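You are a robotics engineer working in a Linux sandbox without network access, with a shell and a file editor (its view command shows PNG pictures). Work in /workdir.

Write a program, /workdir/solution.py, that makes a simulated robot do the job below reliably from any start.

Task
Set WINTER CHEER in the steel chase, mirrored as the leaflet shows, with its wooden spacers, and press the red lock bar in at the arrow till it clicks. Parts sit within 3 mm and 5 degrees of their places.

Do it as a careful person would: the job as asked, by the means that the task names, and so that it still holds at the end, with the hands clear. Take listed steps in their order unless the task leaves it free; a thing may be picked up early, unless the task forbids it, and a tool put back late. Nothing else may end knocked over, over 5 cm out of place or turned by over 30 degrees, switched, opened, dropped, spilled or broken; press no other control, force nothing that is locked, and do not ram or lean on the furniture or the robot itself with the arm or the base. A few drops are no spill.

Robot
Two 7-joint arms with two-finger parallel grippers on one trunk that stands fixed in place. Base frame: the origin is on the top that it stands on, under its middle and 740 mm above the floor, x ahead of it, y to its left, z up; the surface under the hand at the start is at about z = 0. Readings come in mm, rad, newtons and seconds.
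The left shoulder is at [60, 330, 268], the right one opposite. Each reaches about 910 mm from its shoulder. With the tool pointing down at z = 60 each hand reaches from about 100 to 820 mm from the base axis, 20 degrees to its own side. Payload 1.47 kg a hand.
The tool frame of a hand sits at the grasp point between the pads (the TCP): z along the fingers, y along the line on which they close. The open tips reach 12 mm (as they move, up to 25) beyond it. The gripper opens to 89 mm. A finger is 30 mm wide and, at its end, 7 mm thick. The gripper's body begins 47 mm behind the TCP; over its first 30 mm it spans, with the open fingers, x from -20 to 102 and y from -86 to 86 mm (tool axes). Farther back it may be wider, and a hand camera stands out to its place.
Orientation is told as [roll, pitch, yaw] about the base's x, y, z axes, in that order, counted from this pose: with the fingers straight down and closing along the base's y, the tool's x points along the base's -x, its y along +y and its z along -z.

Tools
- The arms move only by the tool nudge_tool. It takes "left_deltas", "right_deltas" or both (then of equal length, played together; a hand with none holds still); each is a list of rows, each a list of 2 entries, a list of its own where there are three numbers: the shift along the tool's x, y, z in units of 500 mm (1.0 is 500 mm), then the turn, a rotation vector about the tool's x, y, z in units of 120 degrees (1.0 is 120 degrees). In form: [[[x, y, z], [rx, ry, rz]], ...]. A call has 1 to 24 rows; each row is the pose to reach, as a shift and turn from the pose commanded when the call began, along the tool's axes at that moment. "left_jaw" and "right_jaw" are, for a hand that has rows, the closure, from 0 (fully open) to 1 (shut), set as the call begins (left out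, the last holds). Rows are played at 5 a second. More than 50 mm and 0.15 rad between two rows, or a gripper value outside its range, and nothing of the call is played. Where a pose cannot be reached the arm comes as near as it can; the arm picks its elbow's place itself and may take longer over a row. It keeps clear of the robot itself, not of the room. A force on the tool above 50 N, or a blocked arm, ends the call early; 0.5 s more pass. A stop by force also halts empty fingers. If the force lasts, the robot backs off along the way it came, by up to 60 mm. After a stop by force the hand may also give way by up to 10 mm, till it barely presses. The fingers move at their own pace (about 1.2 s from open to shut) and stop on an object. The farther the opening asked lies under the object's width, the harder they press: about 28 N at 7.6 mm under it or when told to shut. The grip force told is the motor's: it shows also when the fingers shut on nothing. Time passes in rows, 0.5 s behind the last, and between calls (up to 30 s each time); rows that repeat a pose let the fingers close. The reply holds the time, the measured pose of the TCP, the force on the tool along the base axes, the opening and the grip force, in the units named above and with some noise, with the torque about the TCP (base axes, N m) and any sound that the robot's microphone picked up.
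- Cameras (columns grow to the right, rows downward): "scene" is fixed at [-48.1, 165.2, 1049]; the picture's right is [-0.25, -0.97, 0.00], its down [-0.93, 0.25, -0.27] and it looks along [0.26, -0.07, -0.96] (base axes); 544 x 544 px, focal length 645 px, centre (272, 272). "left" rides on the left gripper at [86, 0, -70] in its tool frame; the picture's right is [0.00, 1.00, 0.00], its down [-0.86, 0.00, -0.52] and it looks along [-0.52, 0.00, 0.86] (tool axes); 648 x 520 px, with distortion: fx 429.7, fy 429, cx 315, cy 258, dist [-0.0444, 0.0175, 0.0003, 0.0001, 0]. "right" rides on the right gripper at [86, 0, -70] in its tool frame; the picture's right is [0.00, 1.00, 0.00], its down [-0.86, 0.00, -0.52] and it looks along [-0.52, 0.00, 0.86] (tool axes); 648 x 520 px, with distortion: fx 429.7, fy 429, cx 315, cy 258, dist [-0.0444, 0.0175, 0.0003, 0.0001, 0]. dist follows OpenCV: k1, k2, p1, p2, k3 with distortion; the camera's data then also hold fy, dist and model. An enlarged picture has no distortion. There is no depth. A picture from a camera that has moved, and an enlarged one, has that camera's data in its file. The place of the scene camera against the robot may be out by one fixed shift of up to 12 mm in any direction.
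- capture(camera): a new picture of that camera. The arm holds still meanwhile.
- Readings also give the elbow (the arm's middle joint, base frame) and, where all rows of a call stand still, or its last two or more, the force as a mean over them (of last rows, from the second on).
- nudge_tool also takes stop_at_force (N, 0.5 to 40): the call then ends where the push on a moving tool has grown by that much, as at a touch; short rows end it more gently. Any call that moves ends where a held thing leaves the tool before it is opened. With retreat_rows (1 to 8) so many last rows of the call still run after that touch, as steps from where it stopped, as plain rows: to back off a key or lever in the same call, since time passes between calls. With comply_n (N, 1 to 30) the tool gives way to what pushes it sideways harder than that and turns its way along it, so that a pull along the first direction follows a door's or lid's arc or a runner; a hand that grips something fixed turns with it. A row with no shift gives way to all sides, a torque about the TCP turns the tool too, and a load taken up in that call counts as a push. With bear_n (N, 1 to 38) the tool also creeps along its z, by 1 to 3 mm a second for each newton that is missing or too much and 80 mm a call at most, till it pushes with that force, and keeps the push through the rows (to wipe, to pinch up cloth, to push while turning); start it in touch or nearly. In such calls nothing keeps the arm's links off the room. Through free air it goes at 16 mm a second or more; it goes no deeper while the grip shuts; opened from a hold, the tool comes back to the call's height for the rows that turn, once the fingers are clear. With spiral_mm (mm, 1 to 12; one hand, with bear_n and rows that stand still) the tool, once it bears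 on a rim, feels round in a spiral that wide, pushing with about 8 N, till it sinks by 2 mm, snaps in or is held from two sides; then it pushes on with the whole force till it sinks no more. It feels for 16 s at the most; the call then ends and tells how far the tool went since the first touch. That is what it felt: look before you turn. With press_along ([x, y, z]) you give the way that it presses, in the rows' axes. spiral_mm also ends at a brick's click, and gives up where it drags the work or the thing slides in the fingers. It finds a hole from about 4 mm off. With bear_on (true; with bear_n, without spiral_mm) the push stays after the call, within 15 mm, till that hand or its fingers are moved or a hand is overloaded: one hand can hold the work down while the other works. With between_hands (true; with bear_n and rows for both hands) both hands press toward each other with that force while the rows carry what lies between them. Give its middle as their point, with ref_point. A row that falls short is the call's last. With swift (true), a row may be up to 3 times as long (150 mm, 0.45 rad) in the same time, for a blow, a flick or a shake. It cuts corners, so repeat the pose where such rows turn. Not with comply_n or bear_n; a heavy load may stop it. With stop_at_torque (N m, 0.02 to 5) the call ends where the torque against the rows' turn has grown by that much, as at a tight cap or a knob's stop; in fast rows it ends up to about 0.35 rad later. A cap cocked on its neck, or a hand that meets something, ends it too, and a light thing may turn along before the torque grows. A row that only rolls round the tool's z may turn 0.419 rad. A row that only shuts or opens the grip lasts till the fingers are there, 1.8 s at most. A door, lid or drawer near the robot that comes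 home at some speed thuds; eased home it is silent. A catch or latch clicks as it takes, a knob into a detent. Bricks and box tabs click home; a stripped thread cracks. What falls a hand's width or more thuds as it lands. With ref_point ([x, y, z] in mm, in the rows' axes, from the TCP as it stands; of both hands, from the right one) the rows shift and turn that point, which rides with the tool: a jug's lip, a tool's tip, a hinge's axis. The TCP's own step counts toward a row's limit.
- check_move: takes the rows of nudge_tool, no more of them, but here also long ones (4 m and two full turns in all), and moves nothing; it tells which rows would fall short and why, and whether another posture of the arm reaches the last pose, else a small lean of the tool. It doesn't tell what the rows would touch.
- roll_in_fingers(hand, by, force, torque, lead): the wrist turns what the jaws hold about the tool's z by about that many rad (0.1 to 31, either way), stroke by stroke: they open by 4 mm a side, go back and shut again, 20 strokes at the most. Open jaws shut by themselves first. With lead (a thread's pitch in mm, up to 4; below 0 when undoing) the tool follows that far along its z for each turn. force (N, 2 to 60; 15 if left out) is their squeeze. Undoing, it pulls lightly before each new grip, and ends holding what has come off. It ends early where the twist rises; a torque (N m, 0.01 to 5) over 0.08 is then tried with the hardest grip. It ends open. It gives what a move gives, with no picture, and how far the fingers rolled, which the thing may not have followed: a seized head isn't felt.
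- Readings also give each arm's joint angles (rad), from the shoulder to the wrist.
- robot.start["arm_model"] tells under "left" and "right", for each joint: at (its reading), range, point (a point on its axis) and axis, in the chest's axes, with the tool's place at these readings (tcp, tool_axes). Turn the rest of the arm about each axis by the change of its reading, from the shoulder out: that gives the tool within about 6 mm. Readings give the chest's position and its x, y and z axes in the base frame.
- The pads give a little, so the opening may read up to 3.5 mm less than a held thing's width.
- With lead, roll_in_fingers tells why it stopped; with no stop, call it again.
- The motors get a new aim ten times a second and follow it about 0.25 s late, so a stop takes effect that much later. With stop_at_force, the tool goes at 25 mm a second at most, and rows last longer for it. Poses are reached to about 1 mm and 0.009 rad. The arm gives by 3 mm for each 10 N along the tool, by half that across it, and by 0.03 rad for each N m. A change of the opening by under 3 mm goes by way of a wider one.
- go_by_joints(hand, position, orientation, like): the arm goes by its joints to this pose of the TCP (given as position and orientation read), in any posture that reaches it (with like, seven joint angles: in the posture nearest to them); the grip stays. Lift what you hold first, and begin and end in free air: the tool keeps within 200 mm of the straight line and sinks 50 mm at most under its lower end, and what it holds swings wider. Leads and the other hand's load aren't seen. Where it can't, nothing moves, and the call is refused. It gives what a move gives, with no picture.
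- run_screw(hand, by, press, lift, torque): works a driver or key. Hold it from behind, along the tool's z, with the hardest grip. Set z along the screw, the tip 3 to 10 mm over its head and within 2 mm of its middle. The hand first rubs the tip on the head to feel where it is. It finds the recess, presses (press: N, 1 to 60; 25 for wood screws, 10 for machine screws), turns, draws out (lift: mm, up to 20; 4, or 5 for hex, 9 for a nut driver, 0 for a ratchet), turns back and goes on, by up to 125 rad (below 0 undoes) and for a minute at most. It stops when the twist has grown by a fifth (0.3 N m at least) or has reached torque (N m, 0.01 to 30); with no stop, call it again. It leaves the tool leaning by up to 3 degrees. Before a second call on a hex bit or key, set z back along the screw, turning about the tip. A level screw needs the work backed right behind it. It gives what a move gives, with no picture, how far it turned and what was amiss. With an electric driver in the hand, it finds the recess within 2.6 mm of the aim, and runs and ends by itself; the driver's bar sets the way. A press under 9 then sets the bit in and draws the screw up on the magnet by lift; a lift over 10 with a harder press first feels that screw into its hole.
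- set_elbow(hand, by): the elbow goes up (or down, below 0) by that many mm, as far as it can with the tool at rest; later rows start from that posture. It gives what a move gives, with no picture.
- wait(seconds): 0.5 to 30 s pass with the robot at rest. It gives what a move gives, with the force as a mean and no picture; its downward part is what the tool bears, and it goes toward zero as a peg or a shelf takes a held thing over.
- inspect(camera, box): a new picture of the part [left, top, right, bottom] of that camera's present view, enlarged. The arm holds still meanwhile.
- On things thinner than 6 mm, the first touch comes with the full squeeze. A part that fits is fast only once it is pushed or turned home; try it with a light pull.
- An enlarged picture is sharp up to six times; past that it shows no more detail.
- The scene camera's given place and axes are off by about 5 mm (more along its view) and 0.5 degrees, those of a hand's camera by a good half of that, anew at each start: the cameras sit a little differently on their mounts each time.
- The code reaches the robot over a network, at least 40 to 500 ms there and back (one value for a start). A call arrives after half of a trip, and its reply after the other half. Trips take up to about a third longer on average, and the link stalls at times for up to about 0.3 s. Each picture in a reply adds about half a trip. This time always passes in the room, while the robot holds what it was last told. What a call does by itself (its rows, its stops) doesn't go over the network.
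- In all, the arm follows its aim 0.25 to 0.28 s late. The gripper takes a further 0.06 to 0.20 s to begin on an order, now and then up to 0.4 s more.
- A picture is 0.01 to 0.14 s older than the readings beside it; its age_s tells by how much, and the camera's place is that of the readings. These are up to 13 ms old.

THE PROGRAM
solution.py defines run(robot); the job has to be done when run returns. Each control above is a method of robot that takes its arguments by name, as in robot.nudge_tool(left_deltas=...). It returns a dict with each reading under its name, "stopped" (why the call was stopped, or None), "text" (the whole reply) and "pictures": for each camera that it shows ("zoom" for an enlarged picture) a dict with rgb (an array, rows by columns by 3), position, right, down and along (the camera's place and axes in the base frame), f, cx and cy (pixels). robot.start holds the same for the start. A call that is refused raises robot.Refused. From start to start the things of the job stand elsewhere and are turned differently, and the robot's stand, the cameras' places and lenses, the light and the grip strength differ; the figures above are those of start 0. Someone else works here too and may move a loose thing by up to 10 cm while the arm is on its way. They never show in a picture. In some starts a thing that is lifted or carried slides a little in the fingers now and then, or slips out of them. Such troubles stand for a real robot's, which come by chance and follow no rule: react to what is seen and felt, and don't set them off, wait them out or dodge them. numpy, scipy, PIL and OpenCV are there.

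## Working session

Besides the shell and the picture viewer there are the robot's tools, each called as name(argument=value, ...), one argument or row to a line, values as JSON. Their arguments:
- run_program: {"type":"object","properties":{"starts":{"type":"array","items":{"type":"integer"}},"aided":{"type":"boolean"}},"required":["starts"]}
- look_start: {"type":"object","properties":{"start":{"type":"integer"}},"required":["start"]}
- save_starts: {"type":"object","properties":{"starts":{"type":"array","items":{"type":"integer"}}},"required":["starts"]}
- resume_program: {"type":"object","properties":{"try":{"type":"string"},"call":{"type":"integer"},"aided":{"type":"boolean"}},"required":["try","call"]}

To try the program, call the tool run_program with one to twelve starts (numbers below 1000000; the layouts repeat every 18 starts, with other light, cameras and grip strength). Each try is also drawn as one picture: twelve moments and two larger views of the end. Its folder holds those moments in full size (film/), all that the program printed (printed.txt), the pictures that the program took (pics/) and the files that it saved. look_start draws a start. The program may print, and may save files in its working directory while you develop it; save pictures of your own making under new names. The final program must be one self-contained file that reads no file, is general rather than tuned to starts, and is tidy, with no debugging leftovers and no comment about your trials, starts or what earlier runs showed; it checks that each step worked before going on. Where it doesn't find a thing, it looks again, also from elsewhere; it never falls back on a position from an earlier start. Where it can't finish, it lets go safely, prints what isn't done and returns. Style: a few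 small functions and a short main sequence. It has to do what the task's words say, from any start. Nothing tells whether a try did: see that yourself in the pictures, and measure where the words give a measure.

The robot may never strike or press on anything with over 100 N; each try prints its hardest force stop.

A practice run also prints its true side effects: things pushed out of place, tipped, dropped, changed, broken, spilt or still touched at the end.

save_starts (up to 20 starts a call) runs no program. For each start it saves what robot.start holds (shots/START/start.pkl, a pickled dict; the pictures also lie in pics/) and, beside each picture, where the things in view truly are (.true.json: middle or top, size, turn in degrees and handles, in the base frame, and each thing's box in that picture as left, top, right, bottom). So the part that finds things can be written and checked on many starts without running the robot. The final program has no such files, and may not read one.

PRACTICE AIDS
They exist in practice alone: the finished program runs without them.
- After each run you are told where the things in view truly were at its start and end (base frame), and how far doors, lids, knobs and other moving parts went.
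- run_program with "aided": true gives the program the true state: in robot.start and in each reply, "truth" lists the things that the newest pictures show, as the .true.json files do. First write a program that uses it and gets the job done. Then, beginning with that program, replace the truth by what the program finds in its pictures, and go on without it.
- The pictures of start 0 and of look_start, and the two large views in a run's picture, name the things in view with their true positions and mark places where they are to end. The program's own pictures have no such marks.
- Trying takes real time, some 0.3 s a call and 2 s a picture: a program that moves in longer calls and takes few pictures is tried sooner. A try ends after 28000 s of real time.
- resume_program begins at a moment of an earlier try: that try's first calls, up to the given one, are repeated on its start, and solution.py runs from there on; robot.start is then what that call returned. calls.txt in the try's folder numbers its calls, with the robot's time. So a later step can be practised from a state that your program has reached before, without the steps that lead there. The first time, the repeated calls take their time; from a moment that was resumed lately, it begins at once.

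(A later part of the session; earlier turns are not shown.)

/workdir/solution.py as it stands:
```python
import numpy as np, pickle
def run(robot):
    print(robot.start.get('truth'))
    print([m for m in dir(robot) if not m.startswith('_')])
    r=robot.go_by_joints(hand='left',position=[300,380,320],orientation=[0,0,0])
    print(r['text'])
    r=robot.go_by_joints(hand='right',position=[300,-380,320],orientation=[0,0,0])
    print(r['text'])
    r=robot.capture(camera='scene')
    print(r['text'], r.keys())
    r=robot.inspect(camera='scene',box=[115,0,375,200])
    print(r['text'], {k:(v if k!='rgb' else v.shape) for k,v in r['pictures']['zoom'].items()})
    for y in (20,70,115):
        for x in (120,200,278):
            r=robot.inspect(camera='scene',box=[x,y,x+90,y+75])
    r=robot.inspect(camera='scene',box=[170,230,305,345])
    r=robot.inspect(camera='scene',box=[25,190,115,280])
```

run_program(
  starts=[3],
  aided=true,
)

```text
start 3: the program ran to its end; ended at 13 s after 15 calls; force stops 0; side effects: none; picture: runs/002_start3/film.png
truly, at the start (base frame, mm): steel chase middle [262.0, 40.0, 8.0], turned -90.0 degrees; letter w block middle [525.0, -276.0, 10.0], turned 71.0 degrees; letter i block middle [201.0, -108.0, 12.0], turned 107.0 degrees; letter n block middle [324.0, -310.0, 11.0], turned -16.0 degrees; letter t block middle [109.0, -36.0, 10.0], turned -172.0 degrees; letter e block middle [340.0, 206.0, 12.0], turned -171.0 degrees; letter r block middle [182.0, -235.0, 12.0], turned -85.0 degrees; spacing block middle [198.0, 197.0, 9.0], turned 60.0 degrees; letter c block middle [278.0, -240.0, 12.0], turned 4.0 degrees; letter h block middle [417.0, 124.0, 12.0], turned 29.0 degrees; letter e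 block middle [481.0, 309.0, 10.0], turned -109.0 degrees; letter e block middle [385.0, -258.0, 12.0], turned 155.0 degrees; letter r block middle [66.0, 119.0, 10.0], turned -76.0 degrees; spacing block middle [414.0, 51.0, 9.0], turned 144.0 degrees; spacing bar middle [365.0, 44.0, 8.0], turned -88.0 degrees; lock bar middle [347.0, 353.0, 10.0], turned 97.0 degrees
truly, at the end (base frame, mm): steel chase middle [262.0, 40.0, 8.0], turned -90.0 degrees; letter w block middle [525.0, -276.0, 10.0], turned 71.0 degrees; letter i block middle [201.0, -108.0, 12.0], turned 107.0 degrees; letter n block middle [324.0, -310.0, 11.0], turned -16.0 degrees; letter t block middle [109.0, -36.0, 10.0], turned -172.0 degrees; letter e block middle [340.0, 206.0, 12.0], turned -171.0 degrees; letter r block middle [182.0, -235.0, 12.0], turned -85.0 degrees; spacing block middle [198.0, 197.0, 9.0], turned 60.0 degrees; letter c block middle [278.0, -240.0, 12.0], turned 4.0 degrees; letter h block middle [417.0, 124.0, 12.0], turned 29.0 degrees; letter e block middle [481.0, 309.0, 10.0], turned -109.0 degrees; letter e block middle [385.0, -258.0, 12.0], turned 155.0 degrees; letter r block middle [66.0, 119.0, 10.0], turned -76.0 degrees; spacing block middle [414.0, 51.0, 9.0], turned 144.0 degrees; spacing bar middle [365.0, 44.0, 8.0], turned -88.0 degrees; lock bar middle [347.0, 353.0, 10.0], turned 97.0 degrees
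.0], 'size': [26.0, 42.0, 23.0], 'yaw': -76.0, 'tilt': 0, 'foot_top_z': [-2.0, 21.0]}, {'name': 'spacing block', 'centre': [414.0, 51.0, 9.0], 'size': [15.0, 42.0, 18.0], 'yaw': 144.0, 'tilt': 0, 'foot_top_z': [0.0, 18.0]}, {'name': 'spacing bar', 'centre': [365.0, 44.0, 8.0], 'size': [155.0, 18.0, 15.0], 'yaw': -88.0, 'tilt': 0, 'foot_top_z': [0.0, 15.0]}, {'name': 'lock bar', 'centre': [347.0, 353.0, 10.0], 'size': [32.0, 103.0, 20.0], 'yaw': 97.0, 'tilt': 0, 'foot_top_z': [0.0, 20.0]}]
['Refused', 'start']
clock: 1.9
left_position: [300.3, 380.3, 319.5]
left_orientation: [0.0, -0.004, 0.002]
left_ft_force: [0.1, -0.2, -0.2]
left_torque: [-0.01, -0.01, 0.04]
left_width: 88.8
left_grip_force: 0.1
left_joint angles: [0.74, -1.035, -0.532, 2.407, -0.457, 1.686, -2.749]
left_elbow: [-93.1, 505.4, 456.1]
right_position: [429.2, -172.3, 276.6]
right_orientation: [0.0, 0.0, 0.002]
right_ft_force: [-1.0, 1.0, 0.7]
right_torque: [0.02, -0.02, 0.02]
right_width: 88.8
right_grip_force: 0.0
right_joint angles: [0.876, -0.283, -0.422, 2.164, -0.12, 1.237, -2.634]
right_elbow: [53.4, -371.4, 562.0]
chest position: [-0.0, 0.0, 268.0]
chest axes: [[1.0, 0.0001, 0.0], [-0.0001, 1.0, 0.0], [0.0, 0.0, 1.0]]
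clock: 4.1
left_position: [300.7, 379.8, 319.6]
left_orientation: [0.002, -0.004, 0.002]
left_ft_force: [-0.2, 0.8, 0.8]
left_torque: [0.01, 0.0, 0.0]
left_width: 88.8
left_grip_force: 0.0
left_joint angles: [0.742, -1.031, -0.532, 2.405, -0.456, 1.686, -2.749]
left_elbow: [-90.7, 504.0, 457.8]
right_position: [424.0, -186.1, 282.8]
right_orientation: [-0.004, 0.0, 0.005]
right_ft_force: [-0.5, 0.1, 0.0]
right_torque: [0.03, 0.01, -0.02]
right_width: 88.8
right_grip_force: 0.0
right_joint angles: [0.749, -0.309, -0.326, 2.18, -0.105, 1.258, -2.677]
right_elbow: [44.0, -369.0, 562.3]
the right forearm leant on something, up to 51 N
chest position: [-0.0, 0.0, 268.0]
chest axes: [[1.0, 0.0, 0.0], [0.0, 1.0, 0.0], [0.0, 0.0, 1.0]]
hardest press of base, trunk or arm so far: 51 N
stops so far: 1
stopped (right hand): the arm was blocked (forearm on something outside); the commanded pose is now the measured one
taken dict_keys(['stopped', 'text', 'taken', 'truth', 'pictures'])
2.09 times; it has an f, cx and cy of its own {'position': array([ -63.5,  -39.3, 1097.7]), 'right': array([ 0.0694, -0.9976,  0.    ]), 'down': array([-0.945 , -0.0658, -0.3204]), 'along': array([ 0.3196,  0.0222, -0.9473]), 'f': 1356.7, 'cx': 328.5, 'cy': 569.1, 'age_s': 0.096, 'rgb': (544, 544, 3)}
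```

```bash
cd /workdir; ls -R runs | head -70; cat runs/002_start3/calls.txt
```

```text
runs:
002_start3

runs/002_start3:
calls.txt
film
film.png
pics
printed.txt
solution.py

runs/002_start3/film:
00_0s.png
01_0s.png
02_5s.png
03_5s.png
04_5s.png
05_5s.png
06_10s.png
07_10s.png
08_10s.png
09_10s.png
10_13s.png
11_13s.png

runs/002_start3/pics:
000_left.json
000_left.png
000_right.json
000_right.png
000_scene.json
000_scene.png
003_scene.json
003_scene.png
004_zoom.json
004_zoom.png
005_zoom.json
005_zoom.png
006_zoom.json
006_zoom.png
007_zoom.json
007_zoom.png
008_zoom.json
008_zoom.png
009_zoom.json
009_zoom.png
010_zoom.json
010_zoom.png
011_zoom.json
011_zoom.png
013_zoom.json
013_zoom.png
014_zoom.json
014_zoom.png
015_zoom.json
015_zoom.png
016_zoom.json
016_zoom.png
1 1.9 s go_by_joints
2 4.1 s go_by_joints
3 4.6 s capture
4 5.2 s inspect
5 5.9 s inspect
6 6.6 s inspect
7 7.3 s inspect
8 7.9 s inspect
9 8.6 s inspect
10 9.3 s inspect
11 10.0 s inspect
12 10.6 s inspect
13 11.3 s inspect
14 12.0 s inspect
15 12.7 s inspect
```

View /workdir/runs/002_start3/film.png

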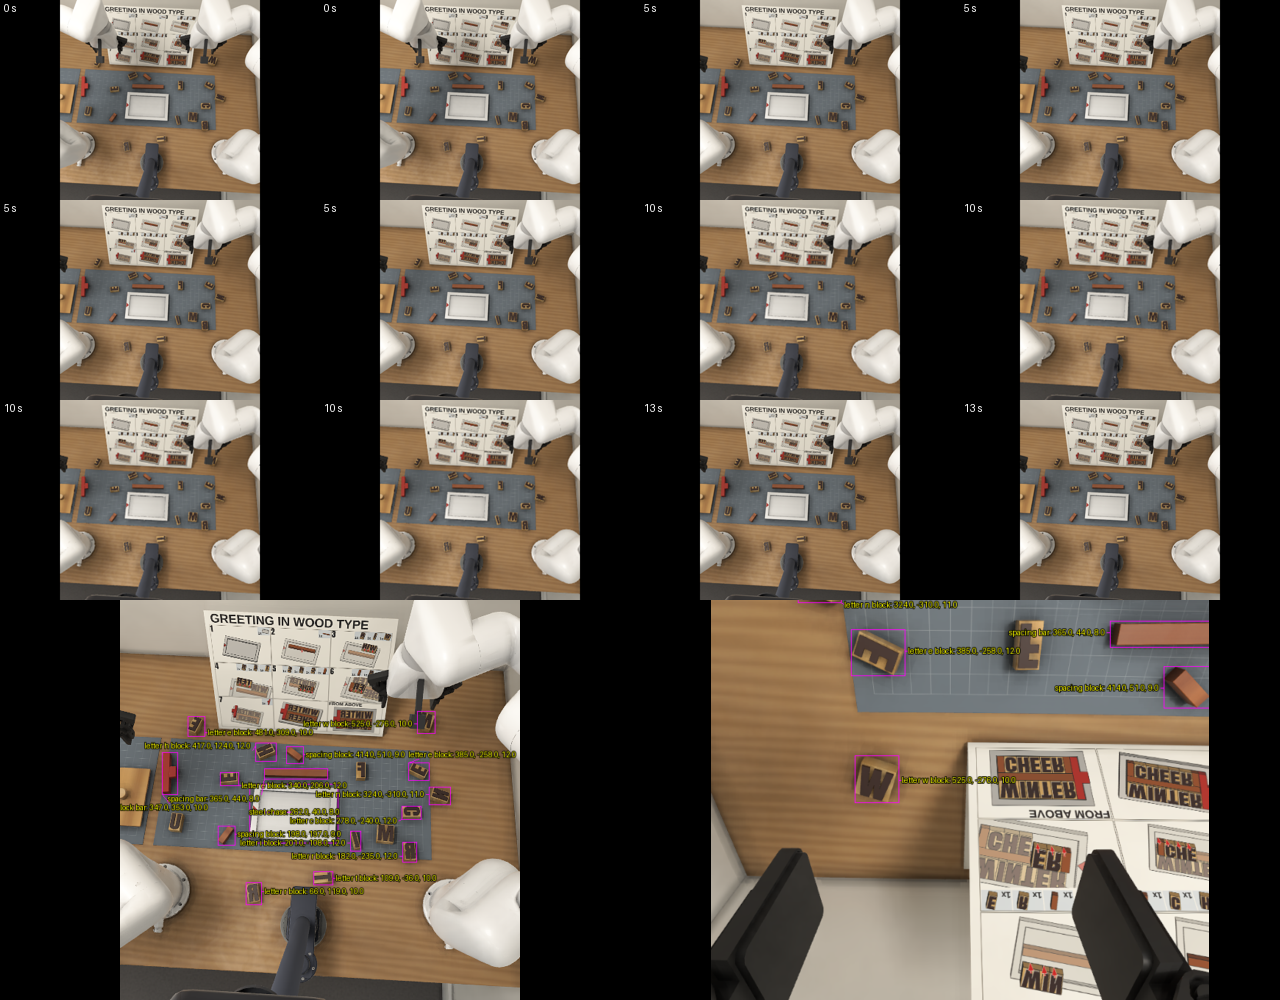

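```bash
cd /workdir; python3 -c "
from PIL import Image
import glob
f=sorted(glob.glob('runs/002_start3/pics/*zoom.png'))
print(f,[Image.open(x).size for x in f])
W=Image.new('RGB',(544*3,544*3))
for i,x in enumerate(f[1:10]): W.paste(Image.open(x),(544*(i%3),544*(i//3)))
W.save('my/leaf.png')
W=Image.new('RGB',(544*3,544))
for i,x in enumerate(f[10:]+['runs/002_start3/pics/003_scene.png']): W.paste(Image.open(x),(544*(i%3),544*(i//3)))
W.save('my/ch.png')
"
```

```text
['runs/002_start3/pics/004_zoom.png', 'runs/002_start3/pics/005_zoom.png', 'runs/002_start3/pics/006_zoom.png', 'runs/002_start3/pics/007_zoom.png', 'runs/002_start3/pics/008_zoom.png', 'runs/002_start3/pics/009_zoom.png', 'runs/002_start3/pics/010_zoom.png', 'runs/002_start3/pics/011_zoom.png', 'runs/002_start3/pics/013_zoom.png', 'runs/002_start3/pics/014_zoom.png', 'runs/002_start3/pics/015_zoom.png', 'runs/002_start3/pics/016_zoom.png'] [(544, 544), (544, 544), (544, 544), (544, 544), (544, 544), (544, 544), (544, 544), (544, 544), (544, 544), (544, 544), (544, 544), (544, 544)]
```

View /workdir/my/leaf.png

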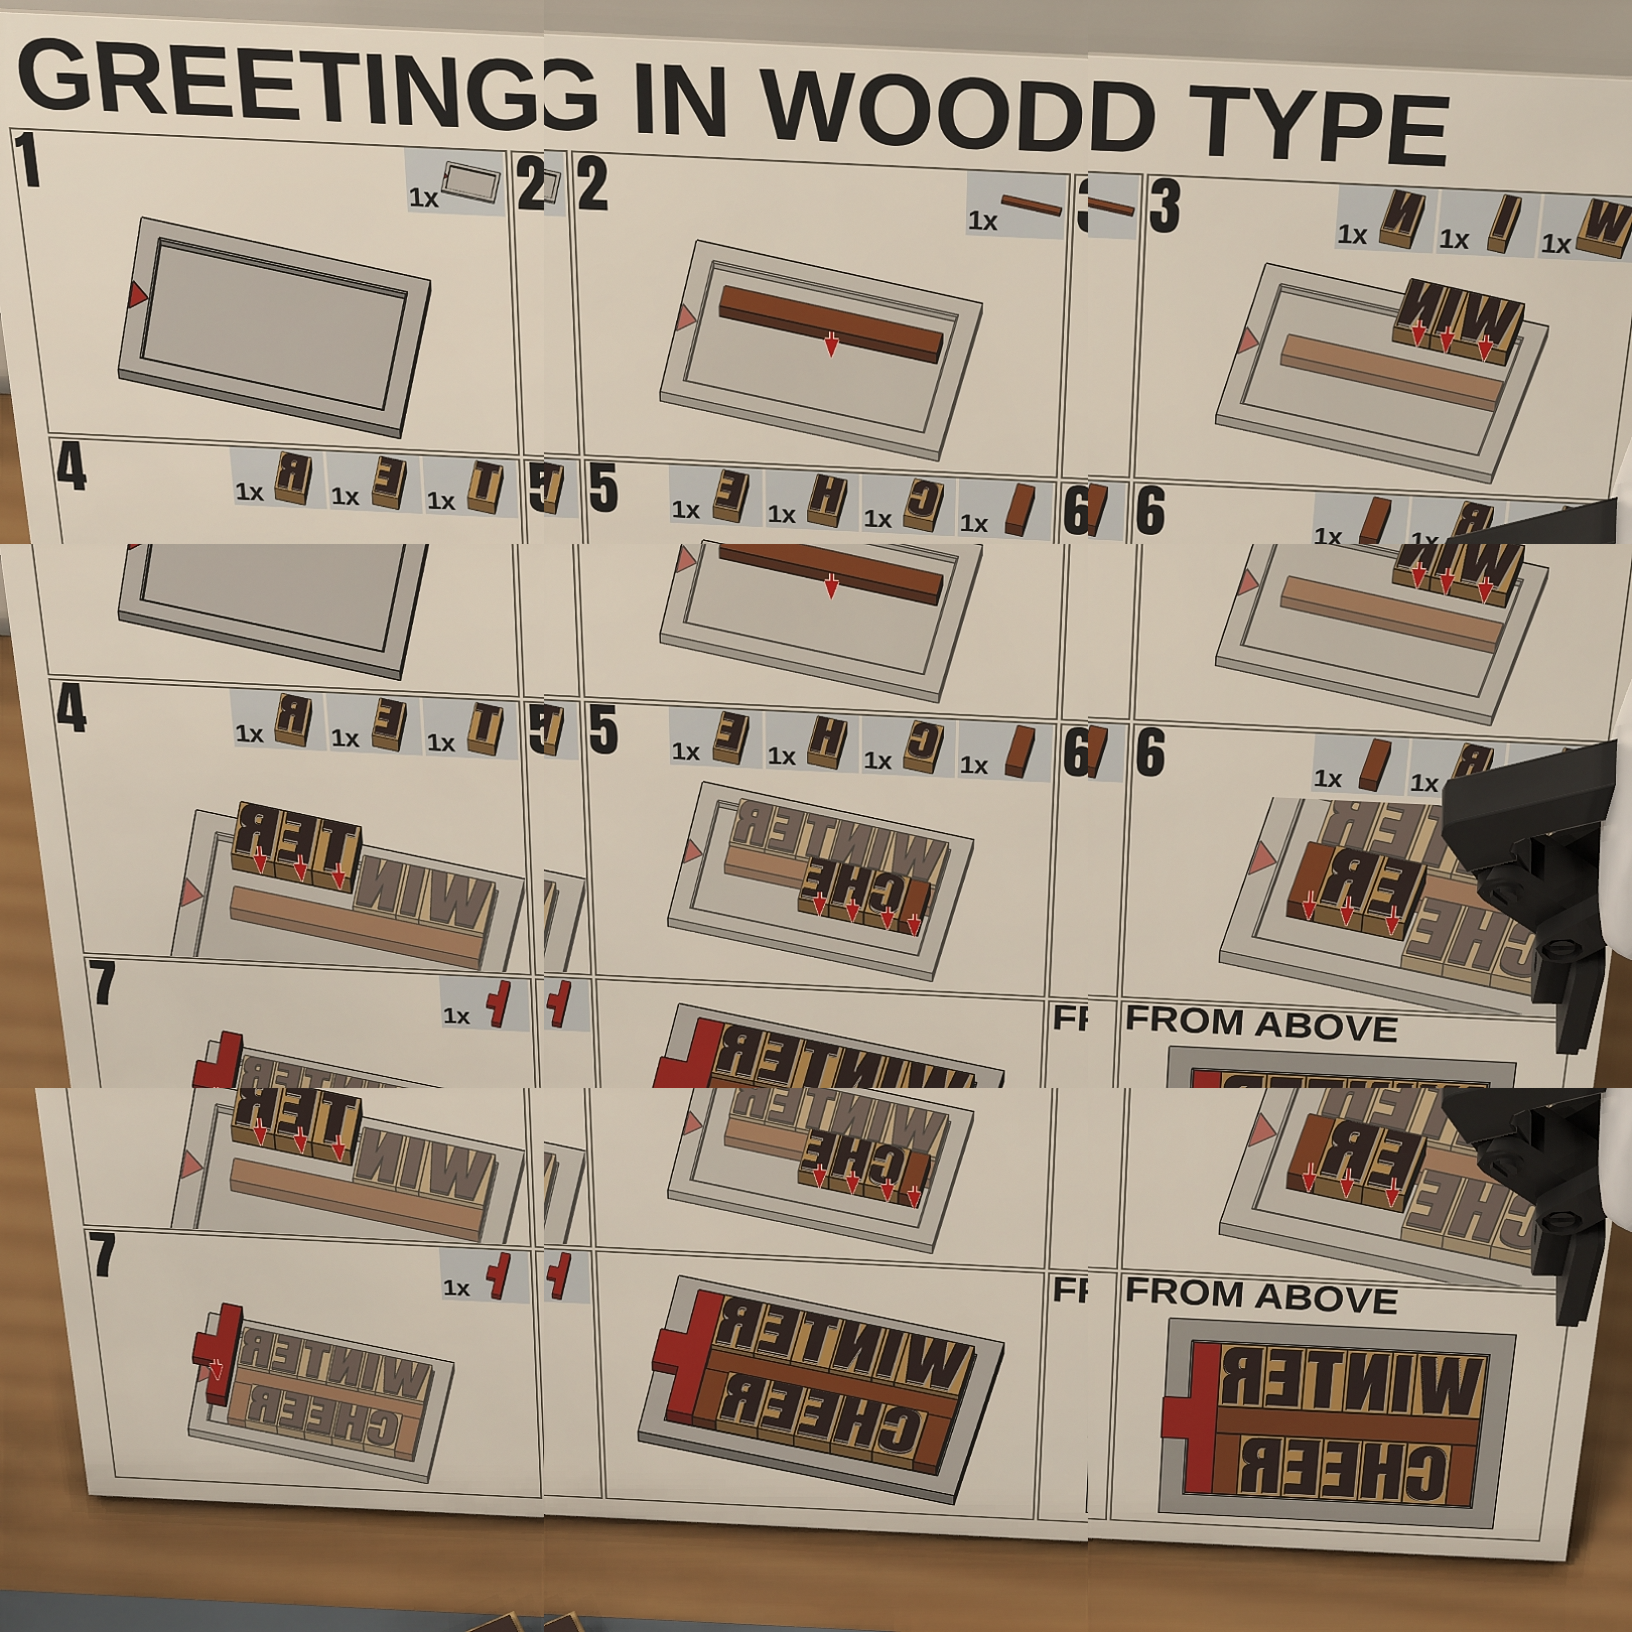

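View /workdir/my/ch.png

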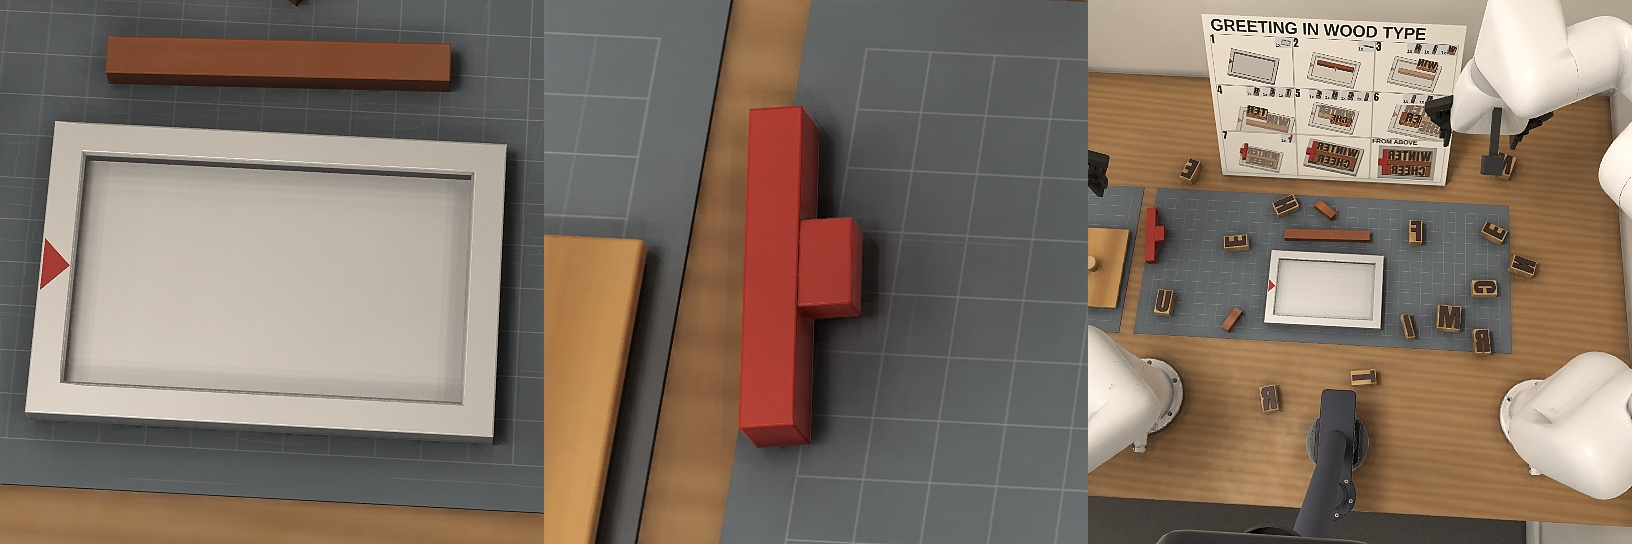

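```bash
cd /workdir; cat > my/lib0.py <<'E'
import numpy as np, pickle, time, cv2
from scipy.spatial.transform import Rotation as Rot
R0=np.diag([-1.,1,-1])
def ori(yaw=0,pitch=0,roll=0):
    return Rot.from_euler('xyz',[roll,pitch,yaw],degrees=True).as_matrix()@R0
class Arm:
    def __init__(s,robot,side):
        s.robot=robot; s.side=side; s.take(robot.start)
    def take(s,r):
        s.r=r
        s.p=np.array(r[s.side+'_position']); s.R=Rot.from_euler('xyz',r[s.side+'_orientation']).as_matrix()@R0
        s.q=np.array(r[s.side+'_joint angles']); s.f=np.array(r[s.side+'_ft_force']); s.w=r[s.side+'_width']
    def move(s,p=None,R=None,jaw=None,hold=0,step=40,**kw):
        p=s.p if p is None else np.array(p,float); R=s.R if R is None else R
        d=s.R.T@(p-s.p); w=Rot.from_matrix(s.R.T@R).as_rotvec()
        n=max(1,int(np.ceil(max(np.linalg.norm(d)/step,np.linalg.norm(w)/0.14))))
        rows=[[list(d*min(i,n)/n/500),list(w*min(i,n)/n/np.radians(120))] for i in range(1,n+1+hold)]
        a={s.side+'_deltas':rows[:24]}
        if jaw is not None: a[s.side+'_jaw']=jaw
        s.take(s.robot.nudge_tool(**a,**kw))
        if len(rows)>24 and not s.r['stopped']: return s.move(p,R,step=step,**kw)
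        return s.r
    def show(s,tag=''):
        r=s.r;k=s.side
        print(tag,r['clock'],s.p,r[k+'_orientation'],'F',s.f,'w',s.w,r[k+'_grip_force'],'q',s.q,'el',r[k+'_elbow'],r['stopped'])
E
cat my/lib0.py > solution.py; cat >> solution.py <<'E'
def run(robot):
    L=Arm(robot,'left'); log=[]
    def shot(box=None):
        r=robot.capture(camera='left') if box is None else robot.inspect(camera='left',box=box)
        p=dict(list(r['pictures'].values())[0]); log.append((p,L.p,L.R,L.q,L.w))
        return r
    t=time.time()
    r=L.move([300,40,160]); print(time.time()-t, r.keys(), r['pictures'].keys()); print(r['text'])
    r=shot(); r=shot([0,0,648,520]); print(r['text'],{k:(v if k!='rgb' else v.shape) for k,v in r['pictures']['zoom'].items()})
    r=shot([120,0,520,400]); print(r['text'],{k:(v if k!='rgb' else v.shape) for k,v in r['pictures']['zoom'].items()})
    for yaw in (-45,-90,-135,-180):
        c=np.array([262,40,160])+38*np.array([np.cos(np.radians(yaw)),np.sin(np.radians(yaw)),0])
        L.move(c,ori(yaw)); L.show(yaw); shot(); shot([120,0,520,400])
    L.move([262,0,60],ori(-90)); L.show(); shot(); shot([60,200,260,400]); shot([380,200,580,400])
    L.move([262,0,120],ori(-90))
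    L.move([347,353,120],ori(0)); L.move([347,353,60],ori(0)); L.show(); shot(); shot([190,100,450,360])
    L.move([417,124,70],ori(-61)); L.show(); shot(); shot([220,150,420,350])
    L.move([417,124,70],ori(-151)); L.show(); shot(); shot([220,150,420,350])
    L.move([270,260,70],ori(0))
    for jaw in (0,0.25,0.45,0.53,0.65,0.8,1.0):
        L.move([270,260,30],ori(0),jaw=jaw,hold=3); L.show('above')
        if jaw in (0.53,1.0): shot()
        r=L.move([270,260,8],ori(0),step=1,stop_at_force=4); L.show('touch')
    print(r['text'])
    L.move([270,260,70],ori(0))
    for xy in ((262,40),(262,133),(262+59.5,40)):
        L.move([*xy,50],ori(0 if xy[0]==262 else -90)); L.show('above')
        L.move([*xy,26],step=1,stop_at_force=4); L.show('touch')
        L.move([*xy,50])
    pickle.dump(log,open('log.pkl','wb'))
E
```

```text
(no output)
```

run_program(
  starts=[3],
)

```text
start 3: the program ran to its end; ended at 101 s after 58 calls; force stops 0; side effects: none; picture: runs/003_start3/film.png
truly, at the start (base frame, mm): steel chase middle [262.0, 40.0, 8.0], turned -90.0 degrees; letter w block middle [525.0, -276.0, 10.0], turned 71.0 degrees; letter i block middle [201.0, -108.0, 12.0], turned 107.0 degrees; letter n block middle [324.0, -310.0, 11.0], turned -16.0 degrees; letter t block middle [109.0, -36.0, 10.0], turned -172.0 degrees; letter e block middle [340.0, 206.0, 12.0], turned -171.0 degrees; letter r block middle [182.0, -235.0, 12.0], turned -85.0 degrees; spacing block middle [198.0, 197.0, 9.0], turned 60.0 degrees; letter c block middle [278.0, -240.0, 12.0], turned 4.0 degrees; letter h block middle [417.0, 124.0, 12.0], turned 29.0 degrees; letter e block middle [481.0, 309.0, 10.0], turned -109.0 degrees; letter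 e block middle [385.0, -258.0, 12.0], turned 155.0 degrees; letter r block middle [66.0, 119.0, 10.0], turned -76.0 degrees; spacing block middle [414.0, 51.0, 9.0], turned 144.0 degrees; spacing bar middle [365.0, 44.0, 8.0], turned -88.0 degrees; lock bar middle [347.0, 353.0, 10.0], turned 97.0 degrees
truly, at the end (base frame, mm): steel chase middle [262.0, 40.0, 8.0], turned -90.0 degrees; letter w block middle [525.0, -276.0, 10.0], turned 71.0 degrees; letter i block middle [201.0, -108.0, 12.0], turned 107.0 degrees; letter n block middle [324.0, -310.0, 11.0], turned -16.0 degrees; letter t block middle [109.0, -36.0, 10.0], turned -172.0 degrees; letter e block middle [340.0, 206.0, 12.0], turned -171.0 degrees; letter r block middle [182.0, -235.0, 12.0], turned -85.0 degrees; spacing block middle [198.0, 197.0, 9.0], turned 60.0 degrees; letter c block middle [278.0, -240.0, 12.0], turned 4.0 degrees; letter h block middle [417.0, 124.0, 12.0], turned 29.0 degrees; letter e block middle [481.0, 309.0, 10.0], turned -109.0 degrees; letter e block middle [385.0, -258.0, 12.0], turned 155.0 degrees; letter r block middle [66.0, 119.0, 10.0], turned -76.0 degrees; spacing block middle [414.0, 51.0, 9.0], turned 144.0 degrees; spacing bar middle [365.0, 44.0, 8.0], turned -88.0 degrees; lock bar middle [347.0, 353.0, 10.0], turned 97.0 degrees
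force on the tool changed by as much as was asked; the commanded pose now lies on the row's line, as far along as the tool got
clock: 76.9
left_position: [269.9, 259.9, 24.5]
left_orientation: [0.0, 0.0, 0.002]
left_ft_force: [-0.6, -0.6, -0.7]
left_torque: [0.03, -0.01, -0.01]
left_width: 0.1
left_grip_force: 22.9
left_joint angles: [1.381, -1.618, -1.562, 2.99, -1.569, 1.62, -1.913]
left_elbow: [58.1, 626.4, 252.3]
right_position: [429.3, -172.9, 276.6]
right_orientation: [0.0, 0.0, 0.0]
right_ft_force: [-0.3, -1.0, 0.2]
right_torque: [-0.03, 0.0, 0.0]
right_width: 88.8
right_grip_force: 0.1
right_joint angles: [0.874, -0.283, -0.422, 2.164, -0.12, 1.237, -2.634]
right_elbow: [53.4, -371.4, 562.0]
left joints allow a turn about the tool's z of: [1.047, -4.887]
chest position: [-0.0, 0.0, 268.0]
chest axes: [[1.0, 0.0, 0.0], [0.0, 1.0, 0.0], [0.0, 0.0, 1.0]]
stopped in row 8 (left hand): the force on the tool changed by as much as was asked; the commanded pose now lies on the row's line, as far along as the tool got
above 80.5 [261.2  40.9  48.1] [0.004, 0.0, -0.003] F [ 0.4 -0.2 -0.3] w 0.1 22.5 q [ 2.506 -1.461 -1.503  2.538 -1.45   1.522 -1.243] el [325.5, 463.0, 303.9] None
touch 85.6 [262.5  39.2  32.5] [0.0, 0.0, -0.006] F [-0.6 -0.8  0.4] w 0.1 22.1 q [ 2.51  -1.463 -1.553  2.538 -1.496  1.491 -1.243] el [324.5, 460.0, 301.3] stopped in row 21 (left hand): the force on the tool changed by as much as was asked; the commanded pose now lies on the row's line, as far along as the tool got
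above 88.5 [261.  134.2  48.9] [-0.002, 0.0, -0.006] F [-0.5  1.1  0.8] w 0.1 22.7 q [ 2.075 -1.494 -1.457  2.782 -1.438  1.536 -1.428] el [245.6, 558.7, 296.5] None
touch 91.8 [262.4 134.3  40.4] [-0.003, 0.0, 0.004] F [ 0.2  1.2 -0.4] w 0.1 22.8 q [ 2.073 -1.489 -1.492  2.784 -1.47   1.517 -1.422] el [242.5, 561.5, 295.7] stopped in row 12 (left hand): the force on the tool changed by as much as was asked; the commanded pose now lies on the row's line, as far along as the tool got
above 96.6 [320.2  39.   49.8] [-0.011, 0.004, -1.573] F [-0.2 -0.5 -0.4] w 0.1 23.1 q [ 2.499 -1.518 -1.501  2.4   -1.473  1.581 -2.955] el [325.8, 464.5, 285.1] None
touch 100.1 [322.1  39.7  40.3] [-0.009, 0.004, -1.571] F [-0.2  0.8  1.1] w 0.1 22.3 q [ 2.494 -1.518 -1.527  2.402 -1.494  1.564 -2.957] el [328.0, 468.1, 284.6] stopped in row 13 (left hand): the force on the tool changed by as much as was asked; the commanded pose now lies on the row's line, as far along as the tool got
```

```bash
cd /workdir; grep -v "^right_\|^chest\|^left_" runs/003_start3/printed.txt | cut -c1-330 | sed 's/stopped in row \([0-9]*\).*/STOP \1/' | head -40; ls runs/003_start3 runs/003_start3/pics | tr '\n' ' '
cat > my/mont.py <<'E'
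import sys
from PIL import Image
def mont(ims,out,cols=3,scale=1):
    ims=[Image.open(i) if isinstance(i,str) else Image.fromarray(i) for i in ims]
    if scale!=1: ims=[i.resize((int(i.width*scale),int(i.height*scale)),Image.LANCZOS) for i in ims]
    w=max(i.width for i in ims);h=max(i.height for i in ims)
    W=Image.new('RGB',(w*cols,h*((len(ims)+cols-1)//cols)))
    for k,i in enumerate(ims): W.paste(i,(w*(k%cols),h*(k//cols)))
    W.save(out)
if __name__=='__main__': mont(sys.argv[4:],sys.argv[1],int(sys.argv[2]),float(sys.argv[3]))
E
python3 -c "
import pickle,sys;sys.path.insert(0,'my')
from mont import mont
L=pickle.load(open('runs/003_start3/log.pkl','rb'));print(len(L))
mont([L[i][0]['rgb'] for i in (0,1,2,6,11,12,13,15,17,19,20,21)],'my/a.png',3,0.9)"
```

```text
1.0976550579071045 dict_keys(['stopped', 'text', 'clock', 'left_position', 'left_orientation', 'left_ft_force', 'left_torque', 'left_width', 'left_grip_force', 'left_joint angles', 'left_elbow', 'right_position', 'right_orientation', 'right_ft_force', 'right_torque', 'right_width', 'right_grip_force', 'right_joint angles', 'righ
clock: 2.8
left joints allow a turn about the tool's z of: [0.873, -6.109]
0.97 times; it has an f, cx and cy of its own {'position': array([210.3,  41.7, 231.7]), 'right': array([-1.3e-03,  1.0e+00, -7.0e-04]), 'down': array([0.8558, 0.0015, 0.5174]), 'along': array([ 5.174e-01,  2.000e-04, -8.558e-01]), 'f': 417.1, 'cx': 314.9, 'cy': 258.0, 'age_s': 0.049, 'rgb': (520, 648, 3)}
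1.27 times; it has an f, cx and cy of its own {'position': array([210.3,  41.7, 231.7]), 'right': array([-1.4e-03,  1.0e+00, -7.0e-04]), 'down': array([0.8558, 0.0016, 0.5174]), 'along': array([ 5.174e-01,  2.000e-04, -8.558e-01]), 'f': 547.1, 'cx': 317.4, 'cy': 336.1, 'age_s': 0.03, 'rgb': (520, 648, 3)}
-45 7.7 [290.1  12.8 158.8] [0.002, 0.0, -0.782] F [0.3 0.  0.4] w 88.8 0.2 q [ 9.250e-01 -1.660e-01  1.900e-02  2.431e+00  2.000e-03  8.760e-01
 -2.981e+00] el [59.4, 327.4, 566.0] None
-90 11.3 [262.    2.5 158.8] [-0.001, -0.002, -1.576] F [ 0.4 -0.7 -0.6] w 88.8 0.1 q [ 2.435 -0.785 -1.272  2.396 -0.817  1.182 -3.06 ] el [239.2, 418.1, 484.5] None
-135 14.5 [243.9   9.2 161.4] [-0.004, -0.003, -2.021] F [-0.1 -0.3 -0.3] w 88.8 0.1 q [ 3.007 -2.023 -0.935  2.349 -1.478  2.323 -3.06 ] el [340.6, 324.9, 170.1] None
-180 17.0 [243.2   9.3 161.6] [-0.001, 0.002, -2.03] F [0.1 0.1 0.1] w 88.8 0.0 q [ 3.011 -2.018 -0.937  2.349 -1.477  2.325 -3.063] el [340.1, 322.0, 167.6] None
 20.1 [261.8   1.5  58.6] [0.002, 0.005, -1.569] F [-0.6 -0.7  0.1] w 88.8 0.1 q [ 2.707 -1.803 -1.393  2.417 -1.595  1.868 -2.754] el [339.7, 404.9, 212.3] None
 29.0 [347.5 350.1  59.8] [-0.003, 0.006, -0.002] F [-1.1  0.3 -0.2] w 88.8 0.0 q [ 1.295 -1.681 -1.415  2.742 -1.464  1.731 -2.246] el [29.0, 622.5, 243.1] None
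 33.7 [417.6 127.3  68.3] [0.004, -0.002, -1.064] F [-1.1  0.6  0.2] w 88.8 0.1 q [ 2.239 -1.593 -1.429  2.33  -1.494  1.689 -2.775] el [280.6, 526.5, 270.5] None
 36.6 [417.2 126.9  69.8] [0.003, -0.002, -1.358] F [ 0.9  0.2 -0.1] w 88.8 0.1 q [ 2.253 -1.677 -1.398  2.33  -1.532  1.768 -3.063] el [284.6, 521.8, 246.6] None
above 43.0 [270.7 260.3  30.7] [0.002, -0.002, 0.002] F [ 0.5 -0.1 -0.2] w 88.8 0.1 q [ 1.384 -1.677 -1.538  2.986 -1.557  1.682 -1.911] el [57.4, 626.1, 238.4] None
touch 48.2 [269.5 260.2  12.2] [0.0, -0.002, 0.002] F [ 0.3 -0.3  1.1] w 88.8 0.2 q [ 1.37  -1.648 -1.635  2.991 -1.648  1.637 -1.918] el [53.4, 628.4, 240.9] STOP 22
above 50.0 [269.9 259.6  29.8] [0.0, 0.007, -0.007] F [-1.  -0.4  0. ] w 66.8 0.1 q [ 1.389 -1.656 -1.539  2.981 -1.545  1.663 -1.918] el [59.4, 626.3, 241.2] None
touch 53.9 [270.6 261.   19.4] [0.0, 0.0, 0.002] F [0.3 0.3 0.4] w 66.8 0.1 q [ 1.374 -1.651 -1.595  2.99  -1.607  1.648 -1.92 ] el [53.5, 629.1, 244.3] STOP 14
above 55.6 [269.  259.5  29.7] [0.0, 0.0, 0.002] F [-1.1 -0.2 -0.2] w 49.1 0.0 q [ 1.382 -1.656 -1.539  2.991 -1.553  1.66  -1.909] el [57.9, 628.2, 244.1] None
touch 58.5 [269.3 259.3  23.1] [0.0, 0.0, 0.002] F [ 0.6 -1.4  0. ] w 49.1 0.0 q [ 1.381 -1.646 -1.574  2.991 -1.587  1.644 -1.911] el [57.6, 627.8, 243.6] STOP 9
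above 60.2 [270.2 260.4  30.1] [0.0, 0.0, -0.007] F [ 0.5 -0.3 -0.7] w 40.8 0.0 q [ 1.381 -1.649 -1.536  2.988 -1.55   1.653 -1.922] el [55.7, 622.6, 249.1] None
touch 63.5 [269.9 259.7  24. ] [0.0, 0.0, -0.007] F [ 0.6 -0.8  0.9] w 40.8 0.2 q [ 1.379 -1.639 -1.567  2.99  -1.578  1.637 -1.922] el [57.6, 626.7, 251.4] STOP 8
above 65.2 [269.  259.7  30.3] [0.0, 0.0, 0.002] F [-0.4 -0.1  0.1] w 30.5 0.1 q [ 1.381 -1.641 -1.534  2.991 -1.546  1.646 -1.911] el [55.9, 628.6, 248.1] None
touch 67.7 [270.3 260.3  24.9] [0.0, 0.0, 0.002] F [ 0.   0.3 -0.4] w 30.5 0.2 q [ 1.379 -1.632 -1.562  2.988 -1.571  1.632 -1.915] el [58.1, 627.5, 251.3] STOP 7
above 69.5 [270.3 260.2  30.2] [0.0, 0.0, 0.002] F [ 0.4 -0.4 -0.3] w 17.5 0.1 q [ 1.381 -1.634 -1.532  2.986 -1.543  1.639 -1.913] el [58.1, 627.5, 251.3] None
touch 71.9 [270.3 260.2  25.4] [0.0, 0.0, 0.002] F [-0.7  1.4 -0.7] w 17.5 0.0 q [ 1.381 -1.627 -1.559  2.988 -1.567  1.628 -1.915] el [56.0, 626.1, 252.4] STOP 7
above 73.6 [270.4 260.3  29.6] [0.0, 0.0, 0.002] F [-0.1 -0.5  0.1] w 0.1 22.6 q [ 1.382 -1.628 -1.534  2.986 -1.543  1.634 -1.913] el [59.9, 629.3, 250.6] None
touch 76.9 [269.9 259.9  24.5] [0.0, 0.0, 0.002] F [-0.6 -0.6 -0.7] w 0.1 22.9 q [ 1.381 -1.618 -1.562  2.99  -1.569  1.62  -1.913] el [58.1, 626.4, 252.3] STOP 8
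clock: 76.9
left joints allow a turn about the tool's z of: [1.047, -4.887]
STOP 8
above 80.5 [261.2  40.9  48.1] [0.004, 0.0, -0.003] F [ 0.4 -0.2 -0.3] w 0.1 22.5 q [ 2.506 -1.461 -1.503  2.538 -1.45   1.522 -1.243] el [325.5, 463.0, 303.9] None
touch 85.6 [262.5  39.2  32.5] [0.0, 0.0, -0.006] F [-0.6 -0.8  0.4] w 0.1 22.1 q [ 2.51  -1.463 -1.553  2.538 -1.496  1.491 -1.243] el [324.5, 460.0, 301.3] STOP 21
above 88.5 [261.  134.2  48.9] [-0.002, 0.0, -0.006] F [-0.5  1.1  0.8] w 0.1 22.7 q [ 2.075 -1.494 -1.457  2.782 -1.438  1.536 -1.428] el [245.6, 558.7, 296.5] None
touch 91.8 [262.4 134.3  40.4] [-0.003, 0.0, 0.004] F [ 0.2  1.2 -0.4] w 0.1 22.8 q [ 2.073 -1.489 -1.492  2.784 -1.47   1.517 -1.422] el [242.5, 561.5, 295.7] STOP 12
above 96.6 [320.2  39.   49.8] [-0.011, 0.004, -1.573] F [-0.2 -0.5 -0.4] w 0.1 23.1 q [ 2.499 -1.518 -1.501  2.4   -1.473  1.581 -2.955] el [325.8, 464.5, 285.1] None
touch 100.1 [322.1  39.7  40.3] [-0.009, 0.004, -1.571] F [-0.2  0.8  1.1] w 0.1 22.3 q [ 2.494 -1.518 -1.527  2.402 -1.494  1.564 -2.957] el [328.0, 468.1, 284.6] STOP 13
runs/003_start3: calls.txt film film.png log.pkl pics printed.txt solution.py  runs/003_start3/pics: 000_left.json 000_left.png 000_right.json 000_right.png 000_scene.json 000_scene.png 002_left.json 002_left.png 003_zoom.json 003_zoom.png 004_zoom.json 004_zoom.png 007_left.json 007_left.png 008_zoom.json 008_zoom.png 010_left.json 010_left.png 011_zoom.json 011_zoom.png 014_left.json 014_left.png 015_zoom.json 015_zoom.png 017_left.json 017_left.png 018_zoom.json 018_zoom.png 021_left.json 021_left.png 022_zoom.json 022_zoom.png 023_zoom.json 023_zoom.png 028_left.json 028_left.png 029_zoom.json 029_zoom.png 032_left.json 032_left.png 033_zoom.json 033_zoom.png 035_left.json 035_left.png 036_zoom.json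 036_zoom.png 049_left.json 049_left.png 058_left.json 058_left.png 22
```

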